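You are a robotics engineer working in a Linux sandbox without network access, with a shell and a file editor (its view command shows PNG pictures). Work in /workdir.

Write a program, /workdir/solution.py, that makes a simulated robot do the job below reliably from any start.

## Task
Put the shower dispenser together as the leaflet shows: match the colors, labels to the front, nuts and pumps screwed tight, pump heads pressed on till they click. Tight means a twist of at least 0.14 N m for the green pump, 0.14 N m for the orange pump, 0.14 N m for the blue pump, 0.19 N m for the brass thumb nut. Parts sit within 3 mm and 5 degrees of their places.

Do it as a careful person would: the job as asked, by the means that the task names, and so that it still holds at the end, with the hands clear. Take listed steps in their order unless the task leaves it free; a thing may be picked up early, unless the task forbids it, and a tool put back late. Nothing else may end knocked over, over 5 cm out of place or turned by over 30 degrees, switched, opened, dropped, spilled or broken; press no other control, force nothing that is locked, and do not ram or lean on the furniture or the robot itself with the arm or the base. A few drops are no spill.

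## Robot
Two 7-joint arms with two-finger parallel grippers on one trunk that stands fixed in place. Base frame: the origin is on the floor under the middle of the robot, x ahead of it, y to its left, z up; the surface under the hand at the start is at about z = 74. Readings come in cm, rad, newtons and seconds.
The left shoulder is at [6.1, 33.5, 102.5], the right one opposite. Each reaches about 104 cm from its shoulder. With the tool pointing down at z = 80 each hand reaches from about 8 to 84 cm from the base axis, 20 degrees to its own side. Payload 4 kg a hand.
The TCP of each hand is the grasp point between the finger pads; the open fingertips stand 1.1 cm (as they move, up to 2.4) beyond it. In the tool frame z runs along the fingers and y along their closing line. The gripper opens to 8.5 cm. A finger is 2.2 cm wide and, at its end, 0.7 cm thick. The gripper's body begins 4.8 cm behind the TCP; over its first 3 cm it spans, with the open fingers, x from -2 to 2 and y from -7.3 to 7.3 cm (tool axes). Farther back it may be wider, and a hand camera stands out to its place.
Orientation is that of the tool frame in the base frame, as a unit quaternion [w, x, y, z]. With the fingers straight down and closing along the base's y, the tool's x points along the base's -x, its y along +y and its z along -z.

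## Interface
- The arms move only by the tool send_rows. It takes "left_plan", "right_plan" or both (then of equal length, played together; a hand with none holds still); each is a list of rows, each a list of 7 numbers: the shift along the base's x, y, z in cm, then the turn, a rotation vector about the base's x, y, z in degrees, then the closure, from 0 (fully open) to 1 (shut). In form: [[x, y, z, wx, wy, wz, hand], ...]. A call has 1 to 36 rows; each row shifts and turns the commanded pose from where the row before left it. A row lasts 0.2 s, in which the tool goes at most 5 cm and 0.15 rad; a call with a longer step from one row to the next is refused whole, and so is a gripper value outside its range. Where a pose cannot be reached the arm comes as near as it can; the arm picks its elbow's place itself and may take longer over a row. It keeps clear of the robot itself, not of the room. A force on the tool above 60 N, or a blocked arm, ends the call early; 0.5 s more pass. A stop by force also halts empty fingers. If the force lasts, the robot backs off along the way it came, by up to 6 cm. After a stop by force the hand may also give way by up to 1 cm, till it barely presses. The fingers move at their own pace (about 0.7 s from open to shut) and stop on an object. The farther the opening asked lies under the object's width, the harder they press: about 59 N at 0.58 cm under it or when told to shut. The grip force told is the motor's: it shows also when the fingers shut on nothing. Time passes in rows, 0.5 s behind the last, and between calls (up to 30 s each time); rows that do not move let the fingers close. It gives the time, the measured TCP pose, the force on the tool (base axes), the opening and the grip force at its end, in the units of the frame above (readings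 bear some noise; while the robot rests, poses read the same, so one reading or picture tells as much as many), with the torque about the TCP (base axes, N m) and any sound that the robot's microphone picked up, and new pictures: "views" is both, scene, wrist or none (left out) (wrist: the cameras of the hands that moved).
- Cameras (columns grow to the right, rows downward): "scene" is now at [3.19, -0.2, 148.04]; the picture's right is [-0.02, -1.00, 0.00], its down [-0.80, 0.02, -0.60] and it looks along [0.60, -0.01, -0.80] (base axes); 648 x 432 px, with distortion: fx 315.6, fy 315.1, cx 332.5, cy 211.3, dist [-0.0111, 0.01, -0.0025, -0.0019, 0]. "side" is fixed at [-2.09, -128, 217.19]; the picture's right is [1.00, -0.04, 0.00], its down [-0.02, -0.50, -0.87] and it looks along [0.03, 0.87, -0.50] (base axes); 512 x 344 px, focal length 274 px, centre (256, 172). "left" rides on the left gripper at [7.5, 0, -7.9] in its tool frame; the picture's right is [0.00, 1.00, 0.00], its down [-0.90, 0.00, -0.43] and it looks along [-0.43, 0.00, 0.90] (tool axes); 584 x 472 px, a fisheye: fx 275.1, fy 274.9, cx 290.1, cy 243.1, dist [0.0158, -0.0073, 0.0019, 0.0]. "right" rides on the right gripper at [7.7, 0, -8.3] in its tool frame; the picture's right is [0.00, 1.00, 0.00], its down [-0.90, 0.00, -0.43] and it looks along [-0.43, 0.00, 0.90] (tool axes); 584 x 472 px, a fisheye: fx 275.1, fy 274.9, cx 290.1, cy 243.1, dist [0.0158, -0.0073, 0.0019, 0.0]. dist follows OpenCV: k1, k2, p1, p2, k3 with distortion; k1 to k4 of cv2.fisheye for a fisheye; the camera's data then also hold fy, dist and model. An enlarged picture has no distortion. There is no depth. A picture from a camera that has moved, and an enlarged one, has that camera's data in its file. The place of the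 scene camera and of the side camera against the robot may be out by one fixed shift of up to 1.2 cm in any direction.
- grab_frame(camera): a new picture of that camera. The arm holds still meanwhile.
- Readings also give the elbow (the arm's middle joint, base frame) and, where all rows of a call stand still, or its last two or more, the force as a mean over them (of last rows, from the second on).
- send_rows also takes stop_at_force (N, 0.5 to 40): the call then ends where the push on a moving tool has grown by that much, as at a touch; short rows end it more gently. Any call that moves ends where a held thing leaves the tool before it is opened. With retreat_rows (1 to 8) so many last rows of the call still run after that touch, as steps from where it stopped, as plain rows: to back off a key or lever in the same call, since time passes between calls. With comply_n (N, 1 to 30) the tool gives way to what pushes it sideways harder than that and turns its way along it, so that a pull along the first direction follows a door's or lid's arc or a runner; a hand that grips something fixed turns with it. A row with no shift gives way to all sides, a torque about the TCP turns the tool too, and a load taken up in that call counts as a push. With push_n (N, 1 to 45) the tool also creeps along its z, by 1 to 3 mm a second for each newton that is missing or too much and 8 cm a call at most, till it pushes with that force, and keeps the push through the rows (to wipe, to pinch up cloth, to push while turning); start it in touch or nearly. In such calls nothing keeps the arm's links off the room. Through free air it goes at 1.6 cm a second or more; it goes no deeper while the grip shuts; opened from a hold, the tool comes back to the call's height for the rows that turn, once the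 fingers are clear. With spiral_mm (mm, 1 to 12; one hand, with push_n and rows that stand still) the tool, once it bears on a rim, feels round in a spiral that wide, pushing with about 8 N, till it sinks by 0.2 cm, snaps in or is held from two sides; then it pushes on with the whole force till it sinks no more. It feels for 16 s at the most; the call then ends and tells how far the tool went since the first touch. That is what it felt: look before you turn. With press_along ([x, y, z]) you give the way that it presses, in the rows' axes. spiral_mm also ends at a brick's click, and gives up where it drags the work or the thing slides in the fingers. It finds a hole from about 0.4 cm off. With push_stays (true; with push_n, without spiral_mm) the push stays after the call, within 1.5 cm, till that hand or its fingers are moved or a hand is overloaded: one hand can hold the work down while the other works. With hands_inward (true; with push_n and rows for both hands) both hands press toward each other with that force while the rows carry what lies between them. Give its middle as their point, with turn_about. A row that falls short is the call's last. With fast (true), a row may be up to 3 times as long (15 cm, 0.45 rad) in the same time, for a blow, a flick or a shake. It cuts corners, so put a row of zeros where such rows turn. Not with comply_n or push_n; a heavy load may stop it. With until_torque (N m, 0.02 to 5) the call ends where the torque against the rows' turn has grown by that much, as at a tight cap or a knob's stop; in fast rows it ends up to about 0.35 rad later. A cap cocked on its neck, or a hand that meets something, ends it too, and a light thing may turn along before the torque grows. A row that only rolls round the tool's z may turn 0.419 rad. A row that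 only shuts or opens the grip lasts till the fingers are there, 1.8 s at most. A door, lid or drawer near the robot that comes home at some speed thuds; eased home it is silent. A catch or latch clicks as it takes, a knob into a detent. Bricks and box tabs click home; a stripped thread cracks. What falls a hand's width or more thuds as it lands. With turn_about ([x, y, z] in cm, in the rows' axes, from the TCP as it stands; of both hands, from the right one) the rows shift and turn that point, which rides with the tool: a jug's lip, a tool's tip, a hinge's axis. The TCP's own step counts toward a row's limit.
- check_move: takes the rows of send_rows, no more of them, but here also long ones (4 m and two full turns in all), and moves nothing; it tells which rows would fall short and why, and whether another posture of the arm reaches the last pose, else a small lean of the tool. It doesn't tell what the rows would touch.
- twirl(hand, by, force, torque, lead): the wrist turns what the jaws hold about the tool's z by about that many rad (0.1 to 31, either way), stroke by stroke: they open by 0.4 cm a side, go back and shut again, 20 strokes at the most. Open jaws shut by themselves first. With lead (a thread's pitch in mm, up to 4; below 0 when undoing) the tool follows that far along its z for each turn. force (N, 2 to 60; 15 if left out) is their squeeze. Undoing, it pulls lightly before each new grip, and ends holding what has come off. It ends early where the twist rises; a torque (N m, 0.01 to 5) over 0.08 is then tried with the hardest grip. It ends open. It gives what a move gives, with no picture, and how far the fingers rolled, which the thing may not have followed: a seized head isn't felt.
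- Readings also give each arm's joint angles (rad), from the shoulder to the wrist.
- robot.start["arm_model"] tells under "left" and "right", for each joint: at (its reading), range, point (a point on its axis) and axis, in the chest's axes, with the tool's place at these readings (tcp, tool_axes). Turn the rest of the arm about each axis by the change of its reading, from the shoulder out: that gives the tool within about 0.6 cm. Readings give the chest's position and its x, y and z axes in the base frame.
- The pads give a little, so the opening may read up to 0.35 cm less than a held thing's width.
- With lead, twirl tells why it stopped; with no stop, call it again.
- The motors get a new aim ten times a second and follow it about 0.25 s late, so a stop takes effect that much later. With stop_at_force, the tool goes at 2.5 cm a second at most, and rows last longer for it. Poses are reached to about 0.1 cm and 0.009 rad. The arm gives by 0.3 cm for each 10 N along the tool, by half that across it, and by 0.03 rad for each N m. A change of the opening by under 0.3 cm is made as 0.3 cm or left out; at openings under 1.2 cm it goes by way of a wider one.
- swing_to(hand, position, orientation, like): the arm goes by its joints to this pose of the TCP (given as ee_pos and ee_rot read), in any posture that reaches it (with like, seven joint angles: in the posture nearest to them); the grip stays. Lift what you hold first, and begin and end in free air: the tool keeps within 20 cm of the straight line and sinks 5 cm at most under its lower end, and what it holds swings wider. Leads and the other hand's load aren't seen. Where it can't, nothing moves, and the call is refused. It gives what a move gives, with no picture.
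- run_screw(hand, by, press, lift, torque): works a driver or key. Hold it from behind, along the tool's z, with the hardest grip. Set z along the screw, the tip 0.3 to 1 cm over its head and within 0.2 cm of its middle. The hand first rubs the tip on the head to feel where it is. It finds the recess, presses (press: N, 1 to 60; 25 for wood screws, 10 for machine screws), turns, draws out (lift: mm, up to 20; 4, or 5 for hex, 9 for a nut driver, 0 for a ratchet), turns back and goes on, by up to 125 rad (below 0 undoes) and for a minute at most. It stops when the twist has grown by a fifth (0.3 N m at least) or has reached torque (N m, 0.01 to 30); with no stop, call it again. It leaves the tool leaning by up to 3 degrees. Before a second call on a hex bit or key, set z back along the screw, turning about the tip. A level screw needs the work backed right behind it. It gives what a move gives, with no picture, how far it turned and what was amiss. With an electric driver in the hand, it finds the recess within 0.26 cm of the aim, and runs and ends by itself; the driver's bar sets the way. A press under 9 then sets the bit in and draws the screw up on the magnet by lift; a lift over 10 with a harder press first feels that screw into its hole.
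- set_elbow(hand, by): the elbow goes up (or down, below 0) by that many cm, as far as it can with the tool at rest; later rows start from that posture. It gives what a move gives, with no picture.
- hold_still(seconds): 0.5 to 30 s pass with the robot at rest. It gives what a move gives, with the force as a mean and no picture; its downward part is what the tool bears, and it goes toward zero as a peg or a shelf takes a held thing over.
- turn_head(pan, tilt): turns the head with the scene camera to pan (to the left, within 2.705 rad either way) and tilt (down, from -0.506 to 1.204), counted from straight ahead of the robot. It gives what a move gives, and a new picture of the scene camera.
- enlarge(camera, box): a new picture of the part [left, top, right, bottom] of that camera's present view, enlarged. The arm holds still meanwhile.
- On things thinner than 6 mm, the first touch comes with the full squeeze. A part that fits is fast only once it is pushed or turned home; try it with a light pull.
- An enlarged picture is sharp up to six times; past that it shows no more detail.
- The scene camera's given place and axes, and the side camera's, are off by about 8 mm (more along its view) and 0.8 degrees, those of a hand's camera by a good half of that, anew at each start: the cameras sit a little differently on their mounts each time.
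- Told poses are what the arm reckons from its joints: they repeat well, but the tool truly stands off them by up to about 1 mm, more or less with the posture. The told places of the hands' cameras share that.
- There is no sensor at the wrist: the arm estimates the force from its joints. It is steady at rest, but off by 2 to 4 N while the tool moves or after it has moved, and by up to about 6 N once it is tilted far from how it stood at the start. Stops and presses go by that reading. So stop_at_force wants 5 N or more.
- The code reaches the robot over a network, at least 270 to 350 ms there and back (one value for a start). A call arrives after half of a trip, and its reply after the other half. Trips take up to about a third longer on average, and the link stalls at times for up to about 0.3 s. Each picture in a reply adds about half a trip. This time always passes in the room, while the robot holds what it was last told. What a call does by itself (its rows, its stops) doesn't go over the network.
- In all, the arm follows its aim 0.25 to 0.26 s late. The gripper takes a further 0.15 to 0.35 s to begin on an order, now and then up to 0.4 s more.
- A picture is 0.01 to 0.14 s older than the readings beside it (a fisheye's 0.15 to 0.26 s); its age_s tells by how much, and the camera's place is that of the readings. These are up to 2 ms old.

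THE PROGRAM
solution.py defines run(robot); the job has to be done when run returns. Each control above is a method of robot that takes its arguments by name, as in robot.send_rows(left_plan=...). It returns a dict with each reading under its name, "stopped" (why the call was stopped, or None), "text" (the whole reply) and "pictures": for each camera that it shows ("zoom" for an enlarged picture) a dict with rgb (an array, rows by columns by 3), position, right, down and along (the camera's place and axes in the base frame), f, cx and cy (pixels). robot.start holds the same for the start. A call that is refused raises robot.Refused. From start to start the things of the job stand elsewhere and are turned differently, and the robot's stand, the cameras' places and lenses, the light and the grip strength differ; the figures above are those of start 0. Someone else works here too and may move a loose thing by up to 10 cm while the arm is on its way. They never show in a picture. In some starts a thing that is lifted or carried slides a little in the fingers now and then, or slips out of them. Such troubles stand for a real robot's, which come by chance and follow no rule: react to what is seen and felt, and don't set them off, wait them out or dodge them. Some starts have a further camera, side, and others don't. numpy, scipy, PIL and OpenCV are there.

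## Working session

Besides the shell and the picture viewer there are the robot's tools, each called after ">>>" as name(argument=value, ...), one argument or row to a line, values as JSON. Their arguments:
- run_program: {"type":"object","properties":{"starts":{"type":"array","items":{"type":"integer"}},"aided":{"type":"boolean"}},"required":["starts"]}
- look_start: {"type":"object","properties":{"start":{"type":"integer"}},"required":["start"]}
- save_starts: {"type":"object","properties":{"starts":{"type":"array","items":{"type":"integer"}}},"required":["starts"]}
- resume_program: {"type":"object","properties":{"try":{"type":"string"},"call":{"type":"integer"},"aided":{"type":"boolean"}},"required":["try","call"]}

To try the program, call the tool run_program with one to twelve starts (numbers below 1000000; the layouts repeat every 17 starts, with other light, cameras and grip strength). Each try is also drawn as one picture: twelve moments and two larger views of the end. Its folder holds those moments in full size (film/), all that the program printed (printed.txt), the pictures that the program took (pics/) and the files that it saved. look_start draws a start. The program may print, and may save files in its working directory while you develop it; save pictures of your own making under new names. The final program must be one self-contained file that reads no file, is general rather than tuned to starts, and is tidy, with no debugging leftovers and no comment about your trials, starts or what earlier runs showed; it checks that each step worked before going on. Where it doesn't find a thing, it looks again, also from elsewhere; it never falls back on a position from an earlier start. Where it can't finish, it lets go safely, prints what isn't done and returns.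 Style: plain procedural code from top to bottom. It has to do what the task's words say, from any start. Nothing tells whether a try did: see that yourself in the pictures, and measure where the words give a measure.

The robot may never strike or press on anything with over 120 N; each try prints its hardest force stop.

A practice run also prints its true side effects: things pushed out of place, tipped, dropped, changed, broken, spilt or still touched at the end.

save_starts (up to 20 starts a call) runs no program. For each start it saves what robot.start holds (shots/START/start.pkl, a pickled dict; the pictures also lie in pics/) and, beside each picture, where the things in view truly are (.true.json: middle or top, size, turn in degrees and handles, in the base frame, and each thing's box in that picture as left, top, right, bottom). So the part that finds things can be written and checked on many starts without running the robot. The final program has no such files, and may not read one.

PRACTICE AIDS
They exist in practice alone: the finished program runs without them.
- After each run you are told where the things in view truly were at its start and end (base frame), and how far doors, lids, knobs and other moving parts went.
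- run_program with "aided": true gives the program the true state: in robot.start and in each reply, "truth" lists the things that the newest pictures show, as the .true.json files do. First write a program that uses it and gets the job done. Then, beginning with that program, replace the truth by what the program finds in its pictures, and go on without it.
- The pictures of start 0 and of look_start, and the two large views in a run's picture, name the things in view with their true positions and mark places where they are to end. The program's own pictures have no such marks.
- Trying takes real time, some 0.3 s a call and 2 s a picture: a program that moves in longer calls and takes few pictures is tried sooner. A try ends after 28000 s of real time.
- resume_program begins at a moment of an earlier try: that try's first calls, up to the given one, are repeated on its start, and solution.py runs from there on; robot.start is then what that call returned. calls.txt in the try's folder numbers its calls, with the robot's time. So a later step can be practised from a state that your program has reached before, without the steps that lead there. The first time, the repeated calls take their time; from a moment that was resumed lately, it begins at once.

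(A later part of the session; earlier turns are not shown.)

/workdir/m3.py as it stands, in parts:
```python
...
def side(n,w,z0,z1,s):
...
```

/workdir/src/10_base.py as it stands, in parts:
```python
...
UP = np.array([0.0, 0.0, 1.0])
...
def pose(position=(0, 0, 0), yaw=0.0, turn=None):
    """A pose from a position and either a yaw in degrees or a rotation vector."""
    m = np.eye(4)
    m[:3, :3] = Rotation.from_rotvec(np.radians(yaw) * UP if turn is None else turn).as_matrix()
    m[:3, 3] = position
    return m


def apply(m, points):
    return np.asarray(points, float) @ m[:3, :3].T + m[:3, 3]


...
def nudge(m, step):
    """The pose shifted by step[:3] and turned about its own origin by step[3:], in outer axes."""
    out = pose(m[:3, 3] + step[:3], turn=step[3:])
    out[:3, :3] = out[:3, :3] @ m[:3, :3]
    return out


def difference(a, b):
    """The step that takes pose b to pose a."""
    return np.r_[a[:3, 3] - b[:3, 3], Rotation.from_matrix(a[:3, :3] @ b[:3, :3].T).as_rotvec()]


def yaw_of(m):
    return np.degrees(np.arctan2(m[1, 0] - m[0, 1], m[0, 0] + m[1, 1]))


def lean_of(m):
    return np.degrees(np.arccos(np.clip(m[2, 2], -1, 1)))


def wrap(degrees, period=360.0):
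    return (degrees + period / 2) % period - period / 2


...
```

```bash
cd /workdir && cat dev.py mont.py lib0.py && cat m6.py && cat solution.py
```

```text
import pickle, glob, json
for f in ('10_base','30_fit'): exec(open(f'/workdir/src/{f}.py').read())
from mont import mont
from scipy.optimize import least_squares
def told(p):
    M=np.array([p['right'],p['down'],p['along']],float).T
    u,_,v=np.linalg.svd(M); m=np.eye(4); m[:3,:3]=u@v; m[:3,3]=p['position']; return m
def mkview(p,d=np.zeros(6)):
    return dict(rgb=p['rgb'],smooth=cv2.GaussianBlur(p['rgb'].astype(np.float32),(0,0),0.7),f=p['f'],centre=np.array([p['cx'],p['cy']]),told=told(p),camera=told(p)@pose(d[:3],turn=d[3:]),blind=[])
def overlay(view,things,zoom=1,crop=True,size=None):
    pts=[]
    for shape,place in things:
        P,T=edges_in_view(view,shape,place,[]); pts.append(project(view,apply(place,P)))
    pts=np.vstack(pts); im=view['rgb']; o=np.zeros(2)
    if crop and len(pts):
        c=(pts.min(0)+pts.max(0))/2; h=(pts.max(0)-pts.min(0)).max()/2+8
        o=c-h; zoom=(size or 400)/(2*h); n=size or 400
        im=cv2.warpAffine(im,np.array([[zoom,0,-o[0]*zoom],[0,zoom,-o[1]*zoom]]),(n,n),flags=cv2.INTER_CUBIC)
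    else: im=im.copy()
    for u in (pts-o)*zoom: cv2.circle(im,(int(u[0]*16),int(u[1]*16)),18,(255,0,0) ,-1,cv2.LINE_AA,4)
    return im
def geofit(items,g0,build,free,dfree=None,d=None,reach=(6,4,3,2.5,2.5),verbose=True):
    """items: list of (shape key, pose-name, views). g0: dict of params. build(g)->{key:(shape,place)}"""
    g=dict(g0)
    for R in reach:
        obs=[]; B=build(g)
        for key,views in items:
            shape,place=B[key]
            for v in views:
                if 'd0' in g: v['camera']=v['told']@pose([g['d0'],g['d1'],g['d2']],turn=np.radians([g['d3'],g['d4'],g['d5']]))
                P,T=edges_in_view(v,shape,place,[])
                if len(P)<3: continue
                W=apply(place,P); TW=T@place[:3,:3].T
                off,st,_=match_edges(v,W,TW,R)
                px=project(v,W); run=unit(project(v,W+0.02*TW)-px); ac=np.c_[run[:,1],-run[:,0]]
                k=st>2.5
                obs.append((key,v,(px+ac*off[:,None])[k],ac[k],st[k]))
        def res(x):
            gg=dict(g); gg.update(zip(free,x)); B=build(gg); out=[]
            for key,v,px,ac,st in obs:
                if 'd0' in gg: v['camera']=v['told']@pose([gg['d0'],gg['d1'],gg['d2']],turn=np.radians([gg['d3'],gg['d4'],gg['d5']]))
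                shape,place=B[key]
                P,T,_=visible_edges(shape,apply(inverse(place),v['camera'][:3,3]))
                W=apply(place,P); q=project(v,W); run=unit(project(v,W+0.02*T@place[:3,:3].T)-q); a=np.c_[run[:,1],-run[:,0]]
                j=cKDTree(np.c_[q,a*10]).query(np.c_[px,ac*10])[1]
                out.append(np.sum((px-q[j])*a[j],1)*np.sqrt(st**2/(st**2+36)))
            return np.concatenate(out)
        x=np.array([g[k] for k in free],float); r0=res(x)
        J=np.stack([(res(x+0.004*e)-r0)/0.004 for e in np.eye(len(x))],1); J[np.abs(J)>150]=0
        s=np.zeros(len(x))
        for _ in range(8):
            w=1/(1+((r0+J@s)/(R/4))**2); s=-np.linalg.solve((J.T*w)@J+np.eye(len(x))*5,(J.T*w)@r0)
        g.update(zip(free,x+s))
    if verbose: print(' '.join(f'{k}={g[k]:.3f}' for k in free),'| med',np.median(np.abs(r0+J@s)).round(2),len(r0))
    return g
import cv2, numpy as np
def mont(ims,cols,path,size=None,labels=None):
    out=[]
    for k,i in enumerate(ims):
        i=np.ascontiguousarray(i)
        if i.ndim==2: i=np.dstack([i]*3)
        if size: i=cv2.resize(i,(size,int(size*i.shape[0]/i.shape[1])),interpolation=cv2.INTER_AREA if size<i.shape[1] else cv2.INTER_CUBIC)
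        if labels: i=i.copy(); cv2.putText(i,str(labels[k]),(4,16),0,0.55,(255,0,255),2)
        out.append(i)
    H=max(i.shape[0] for i in out); W=max(i.shape[1] for i in out)
    out=[np.pad(i,((0,H-i.shape[0]),(0,W-i.shape[1]),(0,0))) for i in out]
    while len(out)%cols: out.append(np.zeros_like(out[0]))
    m=np.vstack([np.hstack(out[r:r+cols]) for r in range(0,len(out),cols)])
    cv2.imwrite(path,m[...,::-1])
import numpy as np, cv2, time
from scipy.spatial.transform import Rotation as Rot
DOWN = Rot.from_quat([0,1,0,0])
S={}
def upd(r):
    S['r']=r
    return r
def pose(h):
    r=S['r']; q=r[h+'_ee_rot']
    return np.array(r[h+'_ee_pos']), Rot.from_quat([q[1],q[2],q[3],q[0]])
def rows_to(p0,R0,p1,R1,g,step=4.5,rs=0.14):
    d=np.array(p1)-p0; w=(R1*R0.inv()).as_rotvec()
    n=int(max(1,np.ceil(np.linalg.norm(d)/step),np.ceil(np.linalg.norm(w)/rs)))
    return [[*(d/n),*np.degrees(w/n),g]]*n
def go(robot,h,p,R,g=0,**k):
    p0,R0=pose(h)
    rows=[[float(v) for v in r] for r in rows_to(p0,R0,p,R,g)]
    for i in range(0,len(rows),36):
        r=upd(robot.send_rows(**{h+'_plan':rows[i:i+36]},**k))
    return r
def yawR(deg,tilt=0): return Rot.from_euler('z',deg,degrees=True)*Rot.from_euler('y',-tilt,degrees=True)*DOWN
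from dev import *
D={}
for s in range(12):
    L={l['name']:l for l in pickle.load(open(f'runs/005_start{s}/log.pkl','rb'))}
    for n in ('rg','lg'): D[s,n]=L[n]['pic']
a=np.radians(25.5)
NOM=np.eye(4); NOM[:3,:3]=np.array([[0,1,0],[-np.cos(a),0,-np.sin(a)],[-np.sin(a),0,np.cos(a)]]).T; NOM[:3,3]=(7.69,0,-8.31)
d=np.load('d1_right.npy'); M0=NOM@pose(d[:3],turn=d[3:]); print(M0.round(3))
v=mkview(D[0,'rg']); v['camera']=M0
def bp(uv,ax,val):
    r=M0[:3,:3]@np.r_[(np.array(uv)-v['centre'])/v['f'],1]; c=M0[:3,3]; return (c+r*(val-c[ax])/r[ax])
segs=[[bp((141,151.5),2,1.0),bp((160,151.5),2,1.0)],[bp((163.5,155),2,1.1),bp((169.5,184),2,1.1)],[bp((167,201),0,-1.1),bp((125,285),0,-1.1)],[bp((138,154),0,1.1),bp((129,165),0,1.1)],
 [bp((190,336),2,-4.8),bp((229,336),2,-4.8)],[bp((234,337),2,-4.8),bp((268,349),2,-5.0)],[bp((187.5,338),2,-4.8),bp((185,350),2,-5.0)],[bp((106,304),0,-1.3),bp((129,382),0,-1.3)]]
segs=np.array(segs); print(segs.round(2))
def pts(segs,n=8):
    P=[];T=[]
    for a,b in segs:
        for m in (1,-1):
            A,B=(a,b) if m==1 else (b*[1,-1,1],a*[1,-1,1])
            t=((np.arange(n)+.5)/n)[:,None]; P.append(A+(B-A)*t); T.append(np.tile(unit(B-A),(n,1)))
    return np.vstack(P),np.vstack(T)
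for k in (3,4,5,6):
    pass
segs[3]=segs[3][::-1]; segs[6]=segs[6][::-1]
P,T=pts(segs)
def coarse(v):
    g=cv2.GaussianBlur(np.minimum(v['rgb'].max(2),110).astype(np.float32),(0,0),2.5)
    sh=np.stack(np.meshgrid(np.arange(-1,1.01,.08),np.arange(-1,1.01,.08),np.arange(-2.2,2.21,.12)),-1).reshape(-1,3)
    v['camera']=NOM; q=project(v,P); run=unit(project(v,P+.02*T)-q); out=np.c_[run[:,1],-run[:,0]]*4
    Q=apply(inverse(NOM),P)[None]-sh[:,None]; u=Q[...,:2]/Q[...,2:]*v['f']+v['centre']
    sc=(sample(g,u+out)-sample(g,u-out)).mean(1); k=sc.argmax()
    return NOM@pose(sh[k]),sc[k]
V={k:mkview(p) for k,p in D.items()}
for k,v in V.items():
    v['camera'],sc=coarse(v); print(k,(inverse(NOM)@v['camera'])[:3,3].round(2),sc.round(0),end='; ')
keys=list(V); s0=segs.copy()
def cam(x): return NOM@pose(x[:3],turn=x[3:])
X=np.array([np.r_[(inverse(NOM)@V[k]['camera'])[:3,3],0,0,0] for k in keys])
for it,R in enumerate((8,6,4,3,2.5,2.5,2.5)):
    P,T=pts(segs); obs=[]
    for k,x in zip(keys,X):
        v=V[k]; v['camera']=cam(x); off,st,_=match_edges(v,P,T,R); q=project(v,P); run=unit(project(v,P+.02*T)-q); ac=np.c_[run[:,1],-run[:,0]]
        obs.append((q+ac*off[:,None],ac,st))
    def res(z):
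        X=z[:6*len(keys)].reshape(-1,6); sg=z[6*len(keys):].reshape(-1,2,3); P,T=pts(sg); o=[]
        for k,x,(q,ac,st) in zip(keys,X,obs):
            V[k]['camera']=cam(x); o.append(np.sum((project(V[k],P)-q)*ac,1)*(st>6))
        o.append((sg-s0).ravel()/(0.3 if it>1 else 0.003)); o.append(X[:,3:].ravel()/0.03)
        o.append((X[0]-d)/[.002,.002,.002,.0001,.0001,.0001]*[0.1,1,1,1,0.1,0.1])
        o.append(np.r_[sg[1,:,1]+4.255,sg[2,:,1]+4.255]/0.02)
        return np.concatenate(o)
    z=np.r_[X.ravel(),segs.ravel()]
    r0=res(z); J=np.stack([(res(z+1e-4*e)-r0)/1e-4 for e in np.eye(len(z))],1); s=np.zeros(len(z)); n=len(P)*len(keys)
    for _ in range(6):
        w=np.ones(len(r0)); w[:n]=1/(1+((r0+J@s)[:n]/(R/5))**2); s=-np.linalg.solve((J.T*w)@J,(J.T*w)@r0)
    z=z+s; X=z[:6*len(keys)].reshape(-1,6); segs=z[6*len(keys):].reshape(-1,2,3); r=res(z)[:n]
    print(R,np.median(np.abs(r)),np.mean(np.abs(r)>1))
print(np.round(segs,3).tolist())
for k,x,rr in zip(keys,X,r.reshape(len(keys),-1)): print(k,x[:3].round(2),np.degrees(x[3:]).round(2),np.median(np.abs(rr)).round(2))
print(X.mean(0)[:3],np.degrees(X.mean(0)[3:]),X.std(0)[:3],np.degrees(X.std(0)[3:]))
print(np.abs(r.reshape(len(keys),-1,16)).mean((0,2)).round(2))
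pickle.dump((keys,X,segs),open('cal.pkl','wb'))
import numpy as np, cv2, time
from scipy.spatial.transform import Rotation as Rot
DOWN = Rot.from_quat([0,1,0,0])
S={}
def upd(r):
    S['r']=r
    return r
def pose(h):
    r=S['r']; q=r[h+'_ee_rot']
    return np.array(r[h+'_ee_pos']), Rot.from_quat([q[1],q[2],q[3],q[0]])
def rows_to(p0,R0,p1,R1,g,step=4.5,rs=0.14):
    d=np.array(p1)-p0; w=(R1*R0.inv()).as_rotvec()
    n=int(max(1,np.ceil(np.linalg.norm(d)/step),np.ceil(np.linalg.norm(w)/rs)))
    return [[*(d/n),*np.degrees(w/n),g]]*n
def go(robot,h,p,R,g=0,**k):
    p0,R0=pose(h)
    rows=[[float(v) for v in r] for r in rows_to(p0,R0,p,R,g)]
    for i in range(0,len(rows),36):
        r=upd(robot.send_rows(**{h+'_plan':rows[i:i+36]},**k))
    return r
def yawR(deg,tilt=0): return Rot.from_euler('z',deg,degrees=True)*Rot.from_euler('y',-tilt,degrees=True)*DOWN
import pickle
LOG=[]
def shot(robot,h,name,box):
    t=time.time()
    r=robot.enlarge(camera=h,box=box)
    LOG.append(dict(name=name,hand=h,pic=r['pictures']['zoom'],state={k:v for k,v in S['r'].items() if k not in('pictures','text')}))
    print('pic',name,round(time.time()-t,1))
def plan(h,p,yaw,n):
    p0,y0=S[h]; S[h]=(np.array(p,float),yaw)
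    return [[*map(float,(np.array(p)-p0)/n),0,0,(yaw-y0)/n,0]]*n
def both(robot,l,r):
    n=int(max(np.ceil(max(np.linalg.norm(np.array(t[0])-S[h][0])/4.8,abs(t[1]-S[h][1])/8.4)) for h,t in (('left',l),('right',r))))
    t=time.time()
    q=upd(robot.send_rows(left_plan=plan('left',*l,n),right_plan=plan('right',*r,n)))
    print('move',n,round(time.time()-t,1),q['time'],q['left_ee_pos'],q['right_ee_pos'],q['left_joint angles'],q['right_joint angles'],q['stopped'])
def run(robot):
    print('start',time.time())
    upd(robot.start)
    for h in ('left','right'): S[h]=(pose(h)[0],0)
    W=[130,30,450,350]; G=[120,250,460,460]
    both(robot,([48,28,108],15),([48,-24,108],-15))
    for h in ('left','right'): shot(robot,h,h[0]+'1',W); shot(robot,h,h[0]+'g',G)
    both(robot,([60,34,108],-10+270),([60,-8,108],-170))
    for h in ('left','right'): shot(robot,h,h[0]+'2',W)
    both(robot,([55,38,108],180),([50,0,108],-40))
    shot(robot,'right','r3',W)
    pickle.dump(LOG,open('log.pkl','wb'))
    print('end',time.time())
```

View /workdir/start0/pics/000_scene.png

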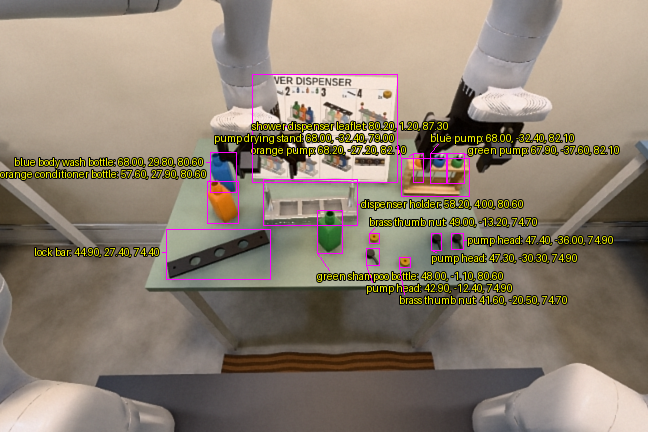

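```bash
cd /workdir && python3 -c "
import json
t=json.load(open('shots/0/'+[f for f in __import__('os').listdir('shots/0') if 'true' in f][0])) if any('true' in f for f in __import__('os').listdir('shots/0')) else None
print(t)
"; ls shots/0 shots/0/pics pics runs; cat shots/0/pics/*scene*.true.json | head -c 2500
```

```text
None
pics:
A.png
B.png
C.png
D.png
E.png
leaf.png
m0.png
m1.png
m2.png
t.png

runs:
002_start0
003_start0
004_start0
005_start0
005_start1
005_start10
005_start11
005_start2
005_start3
005_start4
005_start5
005_start6
005_start7
005_start8
005_start9

shots/0:
pics
start.pkl

shots/0/pics:
000_left.json
000_left.png
000_left.true.json
000_right.json
000_right.png
000_right.true.json
000_scene.json
000_scene.png
000_scene.true.json
000_side.json
000_side.png
000_side.true.json
{"time_s": 0.0, "things": [{"name": "dispenser holder", "centre": [58.2, 4.0, 80.6], "size": [25.6, 7.2, 13.2], "yaw": 93.0, "tilt": 0, "foot_top_z": [74.0, 87.2], "box": [263, 179, 357, 225]}, {"name": "green shampoo bottle", "centre": [48.0, -1.1, 80.6], "size": [4.8, 4.8, 13.2], "yaw": 38.0, "tilt": 0, "foot_top_z": [74.0, 87.2], "box": [317, 210, 342, 253]}, {"name": "orange conditioner bottle", "centre": [57.6, 27.9, 80.6], "size": [4.8, 4.8, 13.2], "yaw": 136.0, "tilt": 0, "foot_top_z": [74.0, 87.2], "box": [207, 181, 238, 223]}, {"name": "blue body wash bottle", "centre": [68.0, 29.8, 80.6], "size": [4.8, 4.8, 13.2], "yaw": 103.0, "tilt": 0, "foot_top_z": [74.0, 87.2], "box": [210, 152, 236, 192]}, {"name": "lock bar", "centre": [44.9, 27.4, 74.4], "size": [25.6, 4.4, 0.9], "yaw": 113.0, "tilt": 0, "foot_top_z": [74.0, 74.9], "box": [166, 229, 270, 279]}, {"name": "green pump", "centre": [67.9, -37.6, 82.1], "size": [3.2, 3.2, 11.9], "yaw": -92.0, "tilt": 0, "foot_top_z":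 [76.2, 88.1], "box": [447, 153, 464, 183]}, {"name": "pump head", "centre": [42.9, -12.4, 74.9], "size": [2.4, 5.0, 1.8], "yaw": -62.0, "tilt": 0, "foot_top_z": [74.0, 75.8], "box": [366, 248, 379, 265]}, {"name": "orange pump", "centre": [68.2, -27.2, 82.1], "size": [3.2, 3.2, 11.9], "yaw": -92.0, "tilt": 0, "foot_top_z": [76.2, 88.1], "box": [413, 153, 423, 182]}, {"name": "pump head", "centre": [47.3, -30.3, 74.9], "size": [2.4, 5.0, 1.8], "yaw": -86.0, "tilt": 0, "foot_top_z": [74.0, 75.8], "box": [431, 233, 441, 250]}, {"name": "blue pump", "centre": [68.0, -32.4, 82.1], "size": [3.2, 3.2, 11.9], "yaw": -92.0, "tilt": 0, "foot_top_z": [76.2, 88.1], "box": [430, 153, 446, 183]}, {"name": "pump head", "centre": [47.4, -36.0, 74.9], "size": [2.4, 5.0, 1.8], "yaw": -86.0, "tilt": 0, "foot_top_z": [74.0, 75.8], "box": [451, 233, 463, 249]}, {"name": "brass thumb nut", "centre": [49.0, -13.2, 74.7], "size": [2.6, 2.5, 1.5], "yaw": -20.0, "tilt": 0, "foot_top_z": [74.0, 75.5], "box": [369, 233, 379, 243]}, {"name": "brass thumb nut", "centre": [41.6, -20.5, 74.7], "size": [2.6, 2.5, 1.5], "yaw": -107.0, "tilt": 0, "foot_top_z": [74.0, 75.5], "box": [399, 257, 410, 267]}, {"name": "shower dispenser leaflet", "centre": [80.2, 1.2, 87.3], "size": [42.0, 19.3, 26.5], "yaw": -92.0, "tilt": 0, "foot_top_z": [74.0, 100.5], "box": [252, 74, 397, 182]}, {"name": "pump drying stand", "centre": [68.0, -32.4, 79.0], "size": [17.0, 7.0, 10.0], "yaw": -92.0, "tilt": 0, "foot_top_z": [74.0, 84.0], 
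```

```bash
cd /workdir && ls runs/002_start0/pics runs/003_start0/pics | head -60; cat runs/004_start0/calls.txt | head -20
```

```text
runs/002_start0/pics:
000_left.json
000_left.png
000_right.json
000_right.png
000_scene.json
000_scene.png
000_side.json
000_side.png
002_zoom.json
002_zoom.png
003_zoom.json
003_zoom.png
004_zoom.json
004_zoom.png
005_zoom.json
005_zoom.png
006_zoom.json
006_zoom.png
008_right.json
008_right.png
009_zoom.json
009_zoom.png

runs/003_start0/pics:
000_left.json
000_left.png
000_right.json
000_right.png
000_scene.json
000_scene.png
000_side.json
000_side.png
006_right.json
006_right.png
007_zoom.json
007_zoom.png
011_right.json
011_right.png
012_zoom.json
012_zoom.png
016_right.json
016_right.png
017_zoom.json
017_zoom.png
021_right.json
021_right.png
022_zoom.json
022_zoom.png
026_right.json
026_right.png
027_zoom.json
027_zoom.png
034_right.json
034_right.png
035_zoom.json
035_zoom.png
036_zoom.json
036_zoom.png
041_right.json
1 2.5 s send_rows
2 15.6 s swing_to
3 21.1 s send_rows
4 22.1 s send_rows
5 23.1 s send_rows
6 24.2 s send_rows
7 25.2 s send_rows
8 26.2 s send_rows
9 27.3 s send_rows
10 28.3 s send_rows
11 29.4 s send_rows
12 30.4 s send_rows
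13 31.4 s send_rows
14 32.5 s send_rows
15 33.5 s send_rows
16 34.6 s send_rows
17 35.6 s send_rows
18 37.5 s hold_still
19 38.9 s send_rows
20 40.9 s send_rows
```

View /workdir/pics/leaf.png

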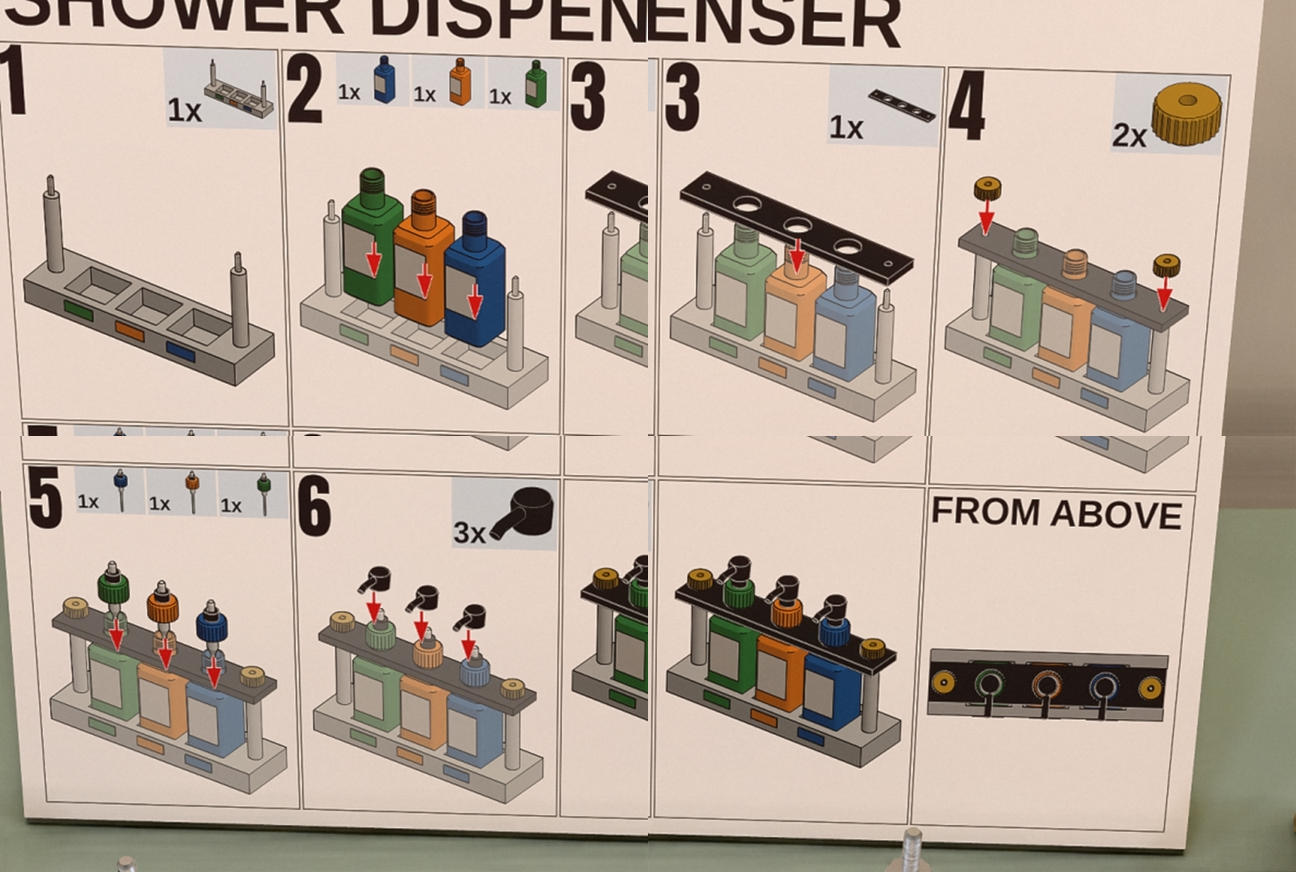

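```bash
cd /workdir && python3 -c "
import json,glob
for s in range(17):
    T={}
    for f in glob.glob(f'shots/{s}/pics/*.true.json'):
        for t in json.load(open(f))['things']:
            T[(t['name'],tuple(t['centre']))]=t
    print(s,' | '.join(f\"{n.split()[0][:3]}{n.split()[-1][:3]} {c[0]:.0f},{c[1]:.0f},{t['yaw']:.0f}\" for (n,c),t in sorted(T.items()) if not n.endswith('pump')))
"
```

```text
0 blubot 68,30,103 | branut 42,-20,-107 | branut 49,-13,-20 | dishol 58,4,93 | grebot 48,-1,38 | locbar 45,27,113 | orabot 58,28,136 | pumsta 68,-32,-92 | pumhea 43,-12,-62 | pumhea 47,-30,-86 | pumhea 47,-36,-86 | sholea 80,1,-92
1 blubot 65,33,20 | branut 44,-26,42 | branut 46,-34,-84 | dishol 54,-2,-164 | grebot 64,15,-117 | locbar 43,23,75 | orabot 56,12,-57 | pumsta 64,-31,-82 | pumhea 42,-15,-55 | pumhea 54,-26,49 | pumhea 55,-33,-26
2 blubot 67,30,180 | branut 43,-15,-99 | branut 47,-20,-119 | dishol 54,-5,163 | grebot 55,16,-89 | locbar 44,24,-104 | orabot 62,12,80 | pumsta 68,-33,-74 | pumhea 43,-31,-39 | pumhea 47,-25,-85 | pumhea 54,-18,-81 | sholea 80,5,-90
3 blubot 75,30,135 | branut 43,-28,-81 | branut 48,-32,86 | dishol 56,-5,-90 | grebot 64,15,55 | locbar 45,-3,-94 | orabot 65,-1,-66 | pumsta 65,-34,-89 | pumhea 46,-22,-83 | pumhea 48,-39,95 | pumhea 66,-14,-86 | sholea 81,-5,-88
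4 blubot 69,32,66 | branut 41,-20,-69 | branut 46,-36,24 | dishol 51,-5,-129 | grebot 58,28,-147 | locbar 47,27,-81 | orabot 56,20,-168 | pumsta 67,-32,-68 | pumhea 51,-29,-86 | pumhea 55,-20,-95 | pumhea 56,-35,-74
5 blubot 55,37,27 | branut 41,-22,-70 | branut 46,-23,4 | dishol 54,-4,-134 | grebot 63,28,129 | locbar 43,24,104 | orabot 57,15,144 | pumsta 74,-31,-84 | pumhea 46,-38,-47 | pumhea 55,-30,32 | pumhea 57,-21,179 | sholea 79,2,-90
6 blubot 70,36,-72 | branut 41,-35,-113 | branut 45,-22,-108 | dishol 52,-3,-41 | grebot 60,32,31 | locbar 43,29,-112 | orabot 57,18,-105 | pumsta 68,-31,-64 | pumhea 49,-30,-18 | pumhea 53,-19,-95 | pumhea 55,-36,-65 | sholea 79,3,-86
7 blubot 66,33,-170 | branut 42,-26,-70 | branut 48,-37,-55 | dishol 57,1,-82 | grebot 74,33,120 | locbar 51,30,-126 | orabot 42,2,81 | pumsta 64,-28,-83 | pumhea 48,-26,-114 | pumhea 54,-39,166 | pumhea 54,-18,-51 | sholea 77,4,-91
8 blubot 80,33,84 | branut 39,-29,-81 | branut 45,-22,160 | dishol 61,-2,-85 | grebot 64,29,63 | locbar 49,24,-91 | orabot 46,-5,-70 | pumsta 64,-32,-84 | pumhea 44,-38,-54 | pumhea 49,-13,-56 | pumhea 52,-24,-121 | sholea 79,5,-88
9 blubot 64,7,180 | branut 40,-36,-120 | branut 44,-28,-77 | dishol 51,-6,-19 | grebot 58,26,48 | locbar 44,24,-80 | orabot 55,9,-72 | pumsta 72,-36,-97 | pumhea 52,-20,105 | pumhea 57,-40,-52 | pumhea 61,-25,-117 | sholea 80,-3,-88
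10 blubot 70,29,-128 | branut 40,-10,-78 | branut 41,-33,-111 | dishol 61,5,-71 | grebot 39,26,106 | locbar 47,29,-93 | orabot 42,4,-79 | pumsta 64,-22,-91 | pumhea 51,-35,-139 | pumhea 53,-12,-104 | pumhea 53,-24,35 | sholea 81,-4,-88
11 blubot 56,35,-29 | branut 40,-27,5 | branut 41,-22,150 | dishol 52,-4,-157 | grebot 55,22,133 | locbar 43,29,-105 | orabot 68,39,124 | pumsta 63,-25,-90 | pumhea 47,-32,-118 | pumhea 48,-26,-94 | pumhea 49,-15,-89 | sholea 78,12,-91
12 blubot 62,32,-115 | branut 46,-28,7 | branut 54,-16,82 | dishol 51,-2,146 | grebot 69,26,-3 | locbar 45,24,-110 | orabot 78,24,-144 | pumsta 63,-24,-96 | pumhea 42,-20,-75 | pumhea 42,-32,-99 | pumhea 52,-27,-107 | sholea 81,-8,-90
13 blubot 74,25,97 | branut 44,-30,-58 | branut 49,-41,-116 | dishol 55,-8,-93 | grebot 66,-13,58 | locbar 46,-7,-89 | orabot 55,17,-44 | pumsta 66,-44,-89 | pumhea 53,-27,-99 | pumhea 56,-35,94 | pumhea 57,-45,125
14 blubot 74,33,101 | branut 45,-32,-116 | branut 45,-22,71 | dishol 58,0,-118 | grebot 46,37,-160 | locbar 51,22,-165 | orabot 56,33,-134 | pumsta 63,-30,-96 | pumhea 42,-16,-93 | pumhea 48,-38,-95 | pumhea 51,-27,-116
15 blubot 72,37,121 | branut 40,-7,-123 | branut 44,-30,-51 | dishol 58,4,118 | grebot 43,13,68 | locbar 48,32,-94 | orabot 60,28,44 | pumsta 70,-27,-73 | pumhea 50,-23,-72 | pumhea 51,-18,-72 | pumhea 52,-29,-93
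16 blubot 50,39,-116 | branut 39,-24,-112 | branut 45,-17,-128 | dishol 58,-0,-100 | grebot 44,11,173 | locbar 40,29,88 | orabot 47,-1,38 | pumsta 73,-30,-71 | pumhea 52,-31,-92 | pumhea 60,-21,-70 | pumhea 62,-28,-85 | sholea 79,5,-89
```

```bash
cd /workdir && python3 -c "
import pickle,pprint
s=pickle.load(open('shots/0/start.pkl','rb'))
print([k for k in s])
pprint.pprint(s['arm_model'],width=200)
L=pickle.load(open('runs/005_start0/log.pkl','rb'))
pprint.pprint(L[0]['state'],width=200)
print({k:v for k,v in L[0]['pic'].items() if k!='rgb'})
"
```

```text
['stopped', 'text', 'time', 'left_ee_pos', 'left_ee_rot', 'left_ft_force', 'left_torque', 'left_finger_gap', 'left_grasp_force', 'left_joint angles', 'left_elbow', 'right_ee_pos', 'right_ee_rot', 'right_ft_force', 'right_torque', 'right_finger_gap', 'right_grasp_force', 'right_joint angles', 'right_elbow', 'chest position', 'chest axes', 'head pan, tilt', 'pictures', 'arm_model']
{'left': {'at': [0.13055, 0.39741, -0.58608, 1.42541, 0.22044, 1.3837, 2.42164],
          'axis': [[0.0, 0.0, -1.0], [0.1302, 0.9915, 0.0], [0.3838, -0.0504, 0.9221], [0.6141, 0.7596, -0.2141], [0.7379, -0.6489, -0.1855], [0.6604, 0.7509, 0.0007], [0.0009, 0.0002, -1.0]],
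          'point': [[6.0, 33.0, -12.84], [6.07, 33.53, 0.0], [14.23, 33.1, 19.4], [21.91, 31.56, 38.93], [36.9, 17.55, 35.2], [44.7, 10.67, 33.24], [44.71, 10.66, 16.49]],
          'range': [[-3.05433, 3.05433], [-2.19911, 2.19911], [-3.05433, 3.05433], [0.03491, 2.53073], [-3.05433, 3.05433], [-2.04204, 2.04204], [-3.05433, 3.05433]],
          'slides': [False, False, False, False, False, False, False],
          'tcp': [44.72, 10.66, 2.29],
          'tool_axes': [[-1.0, 0.0014, -0.0009], [0.0014, 1.0, 0.0002], [0.0009, 0.0002, -1.0]]},
 'right': {'at': [-0.61575, 0.34488, -1.2987, 1.51076, 0.33249, 1.53572, 2.46336],
           'axis': [[0.0, 0.0, 1.0], [0.5775, 0.8164, 0.0], [-0.276, 0.1953, -0.9411], [-0.5848, 0.7429, 0.3257], [-0.7779, -0.6274, 0.0343], [-0.6278, 0.7784, -0.0005], [-0.001, -0.0002, 1.0]],
           'point': [[6.0, -33.0, -12.84], [5.69, -33.44, 0.0], [11.13, -38.07, 19.8], [16.56, -41.7, 39.81], [32.4, -28.15, 39.3], [40.63, -21.49, 38.94], [40.64, -21.47, 22.19]],
           'range': [[-3.05433, 3.05433], [-2.19911, 2.19911], [-3.05433, 3.05433], [0.03491, 2.53073], [-3.05433, 3.05433], [-2.04204, 2.04204], [-3.05433, 3.05433]],
           'slides': [False, False, False, False, False, False, False],
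           'tcp': [40.65, -21.47, 7.99],
           'tool_axes': [[-1.0, -0.0004, -0.001], [-0.0004, 1.0, 0.0002], [0.001, 0.0002, -1.0]]}}
{'chest axes': [[1.0, 0.0, 0.0], [0.0, 1.0, 0.0], [0.0, 0.0, 1.0]],
 'chest position': [0.01, 0.02, 102.46],
 'head pan, tilt': [-0.023, 0.922],
 "left joints allow a turn about the tool's z of": [0.524, -5.934],
 'left_ee_pos': [47.96, 27.9, 108.01],
 'left_ee_rot': [-0.001, -0.13, 0.992, 0.001],
 'left_elbow': [17.99, 36.41, 142.71],
 'left_finger_gap': 8.51,
 'left_ft_force': [-0.2, -0.8, 0.3],
 'left_grasp_force': 0.0,
 'left_joint angles': [-0.225, 0.307, -0.482, 1.419, 0.141, 1.452, 2.627],
 'left_torque': [0.0, 0.0, -0.13],
 "right joints allow a turn about the tool's z of": [5.76, -1.222],
 'right_ee_pos': [47.97, -24.02, 107.95],
 'right_ee_rot': [0.001, 0.129, 0.992, 0.001],
 'right_elbow': [22.49, -42.5, 140.0],
 'right_finger_gap': 8.51,
 'right_ft_force': [-0.3, 2.3, 0.1],
 'right_grasp_force': 0.1,
 'right_joint angles': [-0.476, 0.482, -1.115, 1.393, 0.431, 1.524, 2.274],
 'right_torque': [-0.35, 0.0, -0.05],
 'stopped': None,
 'time': 2.3}
{'position': array([ 40.83,  25.9 , 115.95]), 'right': array([-0.2572,  0.9664,  0.001 ]), 'down': array([0.8734, 0.232 , 0.4281]), 'along': array([ 0.4135,  0.1109, -0.9037]), 'f': 340.9, 'cx': 292.1, 'cy': 407.4, 'age_s': 0.229}
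```

```bash
cd /workdir && cat > src/20_motion.py <<'EOF'


# ---------------------------------------------------------------- the arms

DOWN = np.diag([-1.0, 1.0, -1.0, 1.0])
OPENING = 8.5
state = {"robot": None, "readings": {}, "aim": {}, "grip": {}}


class Trouble(Exception):
    """A step did not go as it should."""


def call(control, **arguments):
    reply = getattr(state["robot"], control)(**arguments)
    if "time" in reply and "left_ee_pos" in reply:
        state["readings"] = reply
    return reply


def reading(hand, name):
    return state["readings"][f"{hand}_{name}"]


def tool_pose(position, yaw):
    """The tool pointing straight down; at yaw 0 its camera is on the robot's side."""
    return pose(position, yaw) @ DOWN


def measured(hand):
    w, x, y, z = reading(hand, "ee_rot")
    return pose(reading(hand, "ee_pos"), turn=Rotation.from_quat([x, y, z, w]).as_rotvec())


def raised(m, height):
    return nudge(m, np.r_[height * UP, 0, 0, 0])


def at_height(m, z):
    return raised(m, z - m[2, 3])


def closure(gap):
    return float(np.clip(1 - gap / OPENING, 0, 1))


def fingertip(gap):
    """How far the fingertips stand beyond the TCP at this opening."""
    return np.sqrt(5.75 ** 2 - (gap / 2 - 0.55) ** 2) - 3.3


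def wrist_turn(hand, target):
    """The turn about the vertical to the target that leaves the wrist joint nearest its middle,
    and the joint's angle after it (degrees)."""
    model = state["robot"].start["arm_model"][hand]
    sense = -np.sign(np.dot(model["axis"][6], np.subtract(model["tcp"], model["point"][6])))
    here = state["aim"][hand]
    bearings = [np.degrees(np.arctan2(*(m[:2, 3] - model["point"][1][:2])[::-1])) for m in (here, target)]
    wound = sense * np.degrees(reading(hand, "joint angles")[6]) - wrap(bearings[1] - bearings[0])
    after = wrap(wound + yaw_of(target @ DOWN) - yaw_of(here @ DOWN))
    return after - wound, after


def rows_between(a, b, spin, grip, step):
    """Rows from pose a to pose b that turn about the vertical by spin on the way."""
    lean = difference(b, pose(yaw=spin) @ a)[3:]
    shift = b[:3, 3] - a[:3, 3]
    count = max(np.linalg.norm(shift) / step, np.hypot(np.radians(spin), np.linalg.norm(lean)) / 0.14, 1)
    count = int(np.ceil(count - 1e-6))
    poses = [nudge(nudge(a, np.r_[shift * t, np.radians(spin * t) * UP]),
                   np.r_[0, 0, 0, pose(yaw=spin * (t - 1))[:3, :3] @ lean * t])
             for t in np.arange(count + 1) / count]
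    steps = [difference(after, before) for before, after in zip(poses, poses[1:])]
    return [[*map(float, s[:3]), *map(float, np.degrees(s[3:])), grip] for s in steps]


def send(hand, rows, **options):
    """Plays rows. Where they end early or the hand feels its way, the aim is taken from the readings."""
    for first in range(0, len(rows), 36):
        reply = call("send_rows", **{f"{hand}_plan": rows[first:first + 36]}, **options)
        if reply["stopped"] or "push_n" in options or "comply_n" in options:
            state["aim"][hand] = measured(hand)
            break
        for row in rows[first:first + 36]:
            state["aim"][hand] = nudge(state["aim"][hand], np.r_[row[:3], np.radians(row[3:6])])
    return reply


def move(hand, *targets, step=4.5, unwind=None, **options):
    """Moves through the targets in straight lines; on the way to the one numbered unwind, the wrist
    may turn the long way round. Gives the reason for an early stop, if any."""
    rows, here = [], state["aim"][hand]
    for number, target in enumerate(targets):
        spin = wrap(yaw_of(target @ DOWN) - yaw_of(here @ DOWN))
        if number == unwind:
            spin = wrist_turn(hand, target)[0]
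        if np.abs(difference(target, here)).max() > 1e-4 or abs(spin) > 1:
            rows += rows_between(here, target, spin, state["grip"][hand], step)
        here = target
    return send(hand, rows, **options)["stopped"] if rows else None


def set_grip(hand, gap):
    state["grip"][hand] = closure(gap)
    send(hand, [[0, 0, 0, 0, 0, 0, state["grip"][hand]]])
    return reading(hand, "finger_gap")


def travel(hand, target, height=100.0):
    here = state["aim"][hand]
    top = max(height, min(here[2, 3], target[2, 3]))
    return move(hand, at_height(here, max(top, here[2, 3])), at_height(target, max(top, target[2, 3])), target, unwind=1)
EOF
cat > aid.py <<'EOF'

import pickle, time
LOG=open('log.txt','w'); PICS=[]; N=[0]
def note(*a):
    LOG.write(' '.join(str(np.round(x,3).tolist()) if isinstance(x,(np.ndarray,np.floating,float)) else str(x) for x in a)+'\n'); LOG.flush()
_call=call
def call(control,**k):
    t=time.time(); r=_call(control,**k); N[0]+=1
    h=k.get('hand') or ('left' if 'left_plan' in k else 'right')
    o={a:b for a,b in k.items() if 'plan' not in a}
    if h+'_plan' in k: o['n']=len(k[h+'_plan']); o['sum']=np.sum(k[h+'_plan'],0)[:6].round(2).tolist()
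    if h+'_ee_pos' in r:
        m=measured(h)
        note(N[0],control,h[0],o,'t',r['time'],'p',r[h+'_ee_pos'],'yaw',round(yaw_of(m@DOWN),2),'lean',round(lean_of(m@DOWN),2),'F',r[h+'_ft_force'],'T',r[h+'_torque'],'gap',r[h+'_finger_gap'],r[h+'_grasp_force'],'j7',r[h+'_joint angles'][6],'STOP' if r['stopped'] else '',r['stopped'] or '')
        extra={a:b for a,b in r.items() if a not in state['robot'].start and 'allow' not in a and a!='truth'}
        if extra: note('     ',extra)
    elif control!='enlarge': note(N[0],control,r['text'])
    if control in('twirl',) or 'spiral_mm' in k: open('texts.txt','a').write(r['text']+'\n=====\n')
    if 'truth' in r: state['truth']=r['truth']
    return r
def shot(h,name,box=(170,130,410,370)):
    r=call('enlarge',camera=h,box=list(box))
    PICS.append(dict(name=name,hand=h,pic=r['pictures']['zoom'],truth=r.get('truth'),state={k:v for k,v in state['readings'].items() if k not in('pictures','text','truth')}))
    pickle.dump(PICS,open('log.pkl','wb'))
def begin(robot):
    state['robot']=robot; state['readings']=robot.start
    for h in ('left','right'):
        state['aim'][h]=measured(h); state['grip'][h]=0.0 if reading(h,'grasp_force')<5 else 1.0
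def settle(h,target,n=2):
    for k in range(n+1):
        call('hold_still',seconds=0.5)
        e=difference(target,measured(h)); note('   err',e[:3],np.degrees(e[3:]))
        if k==n or (np.abs(e[:2]).max()<0.03 and np.degrees(np.abs(e[3:]).max())<0.2): break
        move(h,nudge(state['aim'][h],e))
def best(h,places,yaws):
    return min(yaws,key=lambda y:max(abs(wrist_turn(h,tool_pose(p,y+d))[1]) for p,d in places))
def things(tr): return tr['things'] if isinstance(tr,dict) else tr
EOF
cat > t1.py <<'EOF'

def run(robot):
    begin(robot)
    T=things(robot.start['truth']); by=lambda n:[t for t in T if t['name'].startswith(n) or t['name'].endswith(n)]
    ho=by('holder')[0]; H=pose((*ho['centre'][:2],74),ho['yaw']); hy=ho['yaw']
    travel('right',tool_pose((45,-38,108),-90))
    h='left'
    for k,c in enumerate(('green','orange','blue')):
        b=[t for t in by('bottle') if t['name'].startswith(c)][0]
        p=np.r_[b['centre'][:2],83.2]; q=apply(H,(6.2*(k-1),0,9.2+0.75))
        y=best(h,[(p,b['yaw']),(q,hy)],(0,180))
        G=tool_pose(p,b['yaw']+y); P=tool_pose(q,hy+y)
        state['grip'][h]=closure(6.5)
        travel(h,raised(G,8)); move(h,G,step=2.5); set_grip(h,0)
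        travel(h,raised(P,3.0)); settle(h,raised(P,3.0)); shot(h,'bottle_over',(130,130,450,450))
        move(h,raised(state['aim'][h],-3.3),step=0.5,stop_at_force=7)
        set_grip(h,6.2); move(h,raised(state['aim'][h],8)); shot(h,'bottle_in',(130,130,450,450))
    b=by('lock bar')[0]; p=np.r_[b['centre'][:2],76.35]; q=apply(H,(0,0,10.8+2.35))
    y=best(h,[(p,b['yaw'])],(0,180)); y2=best(h,[(q,hy)],(0,180))
    G=tool_pose(p,b['yaw']+y); P=tool_pose(q,hy+y2)
    travel(h,raised(G,8)); move(h,G,step=2.5); set_grip(h,0)
    travel(h,raised(P,3.8)); settle(h,raised(P,3.8)); shot(h,'bar_over',(130,30,450,350))
    move(h,raised(state['aim'][h],-4.1),step=0.5,stop_at_force=7); shot(h,'bar_down',(130,30,450,350))
    set_grip(h,6.0); move(h,raised(state['aim'][h],10)); shot(h,'bar_in',(130,30,450,350))
    travel(h,tool_pose((45,38,108),90))
EOF
cat src/10_base.py src/20_motion.py aid.py t1.py > solution.py
```

```text
(no output)
```

>>> run_program(
  starts=[0],
  aided=true,
)

```text
start 0: the program ran to its end; ended at 100 s after 59 calls; force stops 0; side effects: none; picture: runs/006_start0/film.png
truly, at the start (base frame, cm): dispenser holder middle [58.2, 4.0, 80.6], turned 93.0 degrees; green shampoo bottle middle [48.0, -1.1, 80.6], turned 38.0 degrees; orange conditioner bottle middle [57.6, 27.9, 80.6], turned 136.0 degrees; blue body wash bottle middle [68.0, 29.8, 80.6], turned 103.0 degrees; lock bar middle [44.9, 27.4, 74.4], turned 113.0 degrees; green pump middle [67.9, -37.6, 82.1], turned -92.0 degrees; pump head middle [42.9, -12.4, 74.9], turned -62.0 degrees; orange pump middle [68.2, -27.2, 82.1], turned -92.0 degrees; pump head middle [47.3, -30.3, 74.9], turned -86.0 degrees; blue pump middle [68.0, -32.4, 82.1], turned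 -92.0 degrees; pump head middle [47.4, -36.0, 74.9], turned -86.0 degrees; brass thumb nut middle [49.0, -13.2, 74.7], turned -20.0 degrees; brass thumb nut middle [41.6, -20.5, 74.7], turned -107.0 degrees; shower dispenser leaflet middle [80.2, 1.2, 87.3], turned -92.0 degrees; pump drying stand middle [68.0, -32.4, 79.0], turned -92.0 degrees
truly, at the end (base frame, cm): dispenser holder middle [58.2, 4.0, 80.6], turned 93.0 degrees; green shampoo bottle middle [58.5, -2.1, 81.4], turned 93.0 degrees; orange conditioner bottle middle [58.2, 3.9, 81.4], turned 94.0 degrees; blue body wash bottle middle [57.9, 10.1, 81.4], turned 93.0 degrees; lock bar middle [58.2, 4.1, 85.6], turned 93.0 degrees; green pump middle [67.9, -37.6, 82.1], turned -92.0 degrees; pump head middle [42.9, -12.4, 74.9], turned -62.0 degrees; orange pump middle [68.2, -27.2, 82.1], turned -92.0 degrees; pump head middle [47.3, -30.3, 74.9], turned -86.0 degrees; blue pump middle [68.0, -32.4, 82.1], turned -92.0 degrees; pump head middle [47.4, -36.0, 74.9], turned -86.0 degrees; brass thumb nut middle [49.0, -13.2, 74.7], turned -20.0 degrees; brass thumb nut middle [41.6, -20.5, 74.7], turned -107.0 degrees; pump drying stand middle [68.0, -32.4, 79.0], turned -92.0 degrees
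```

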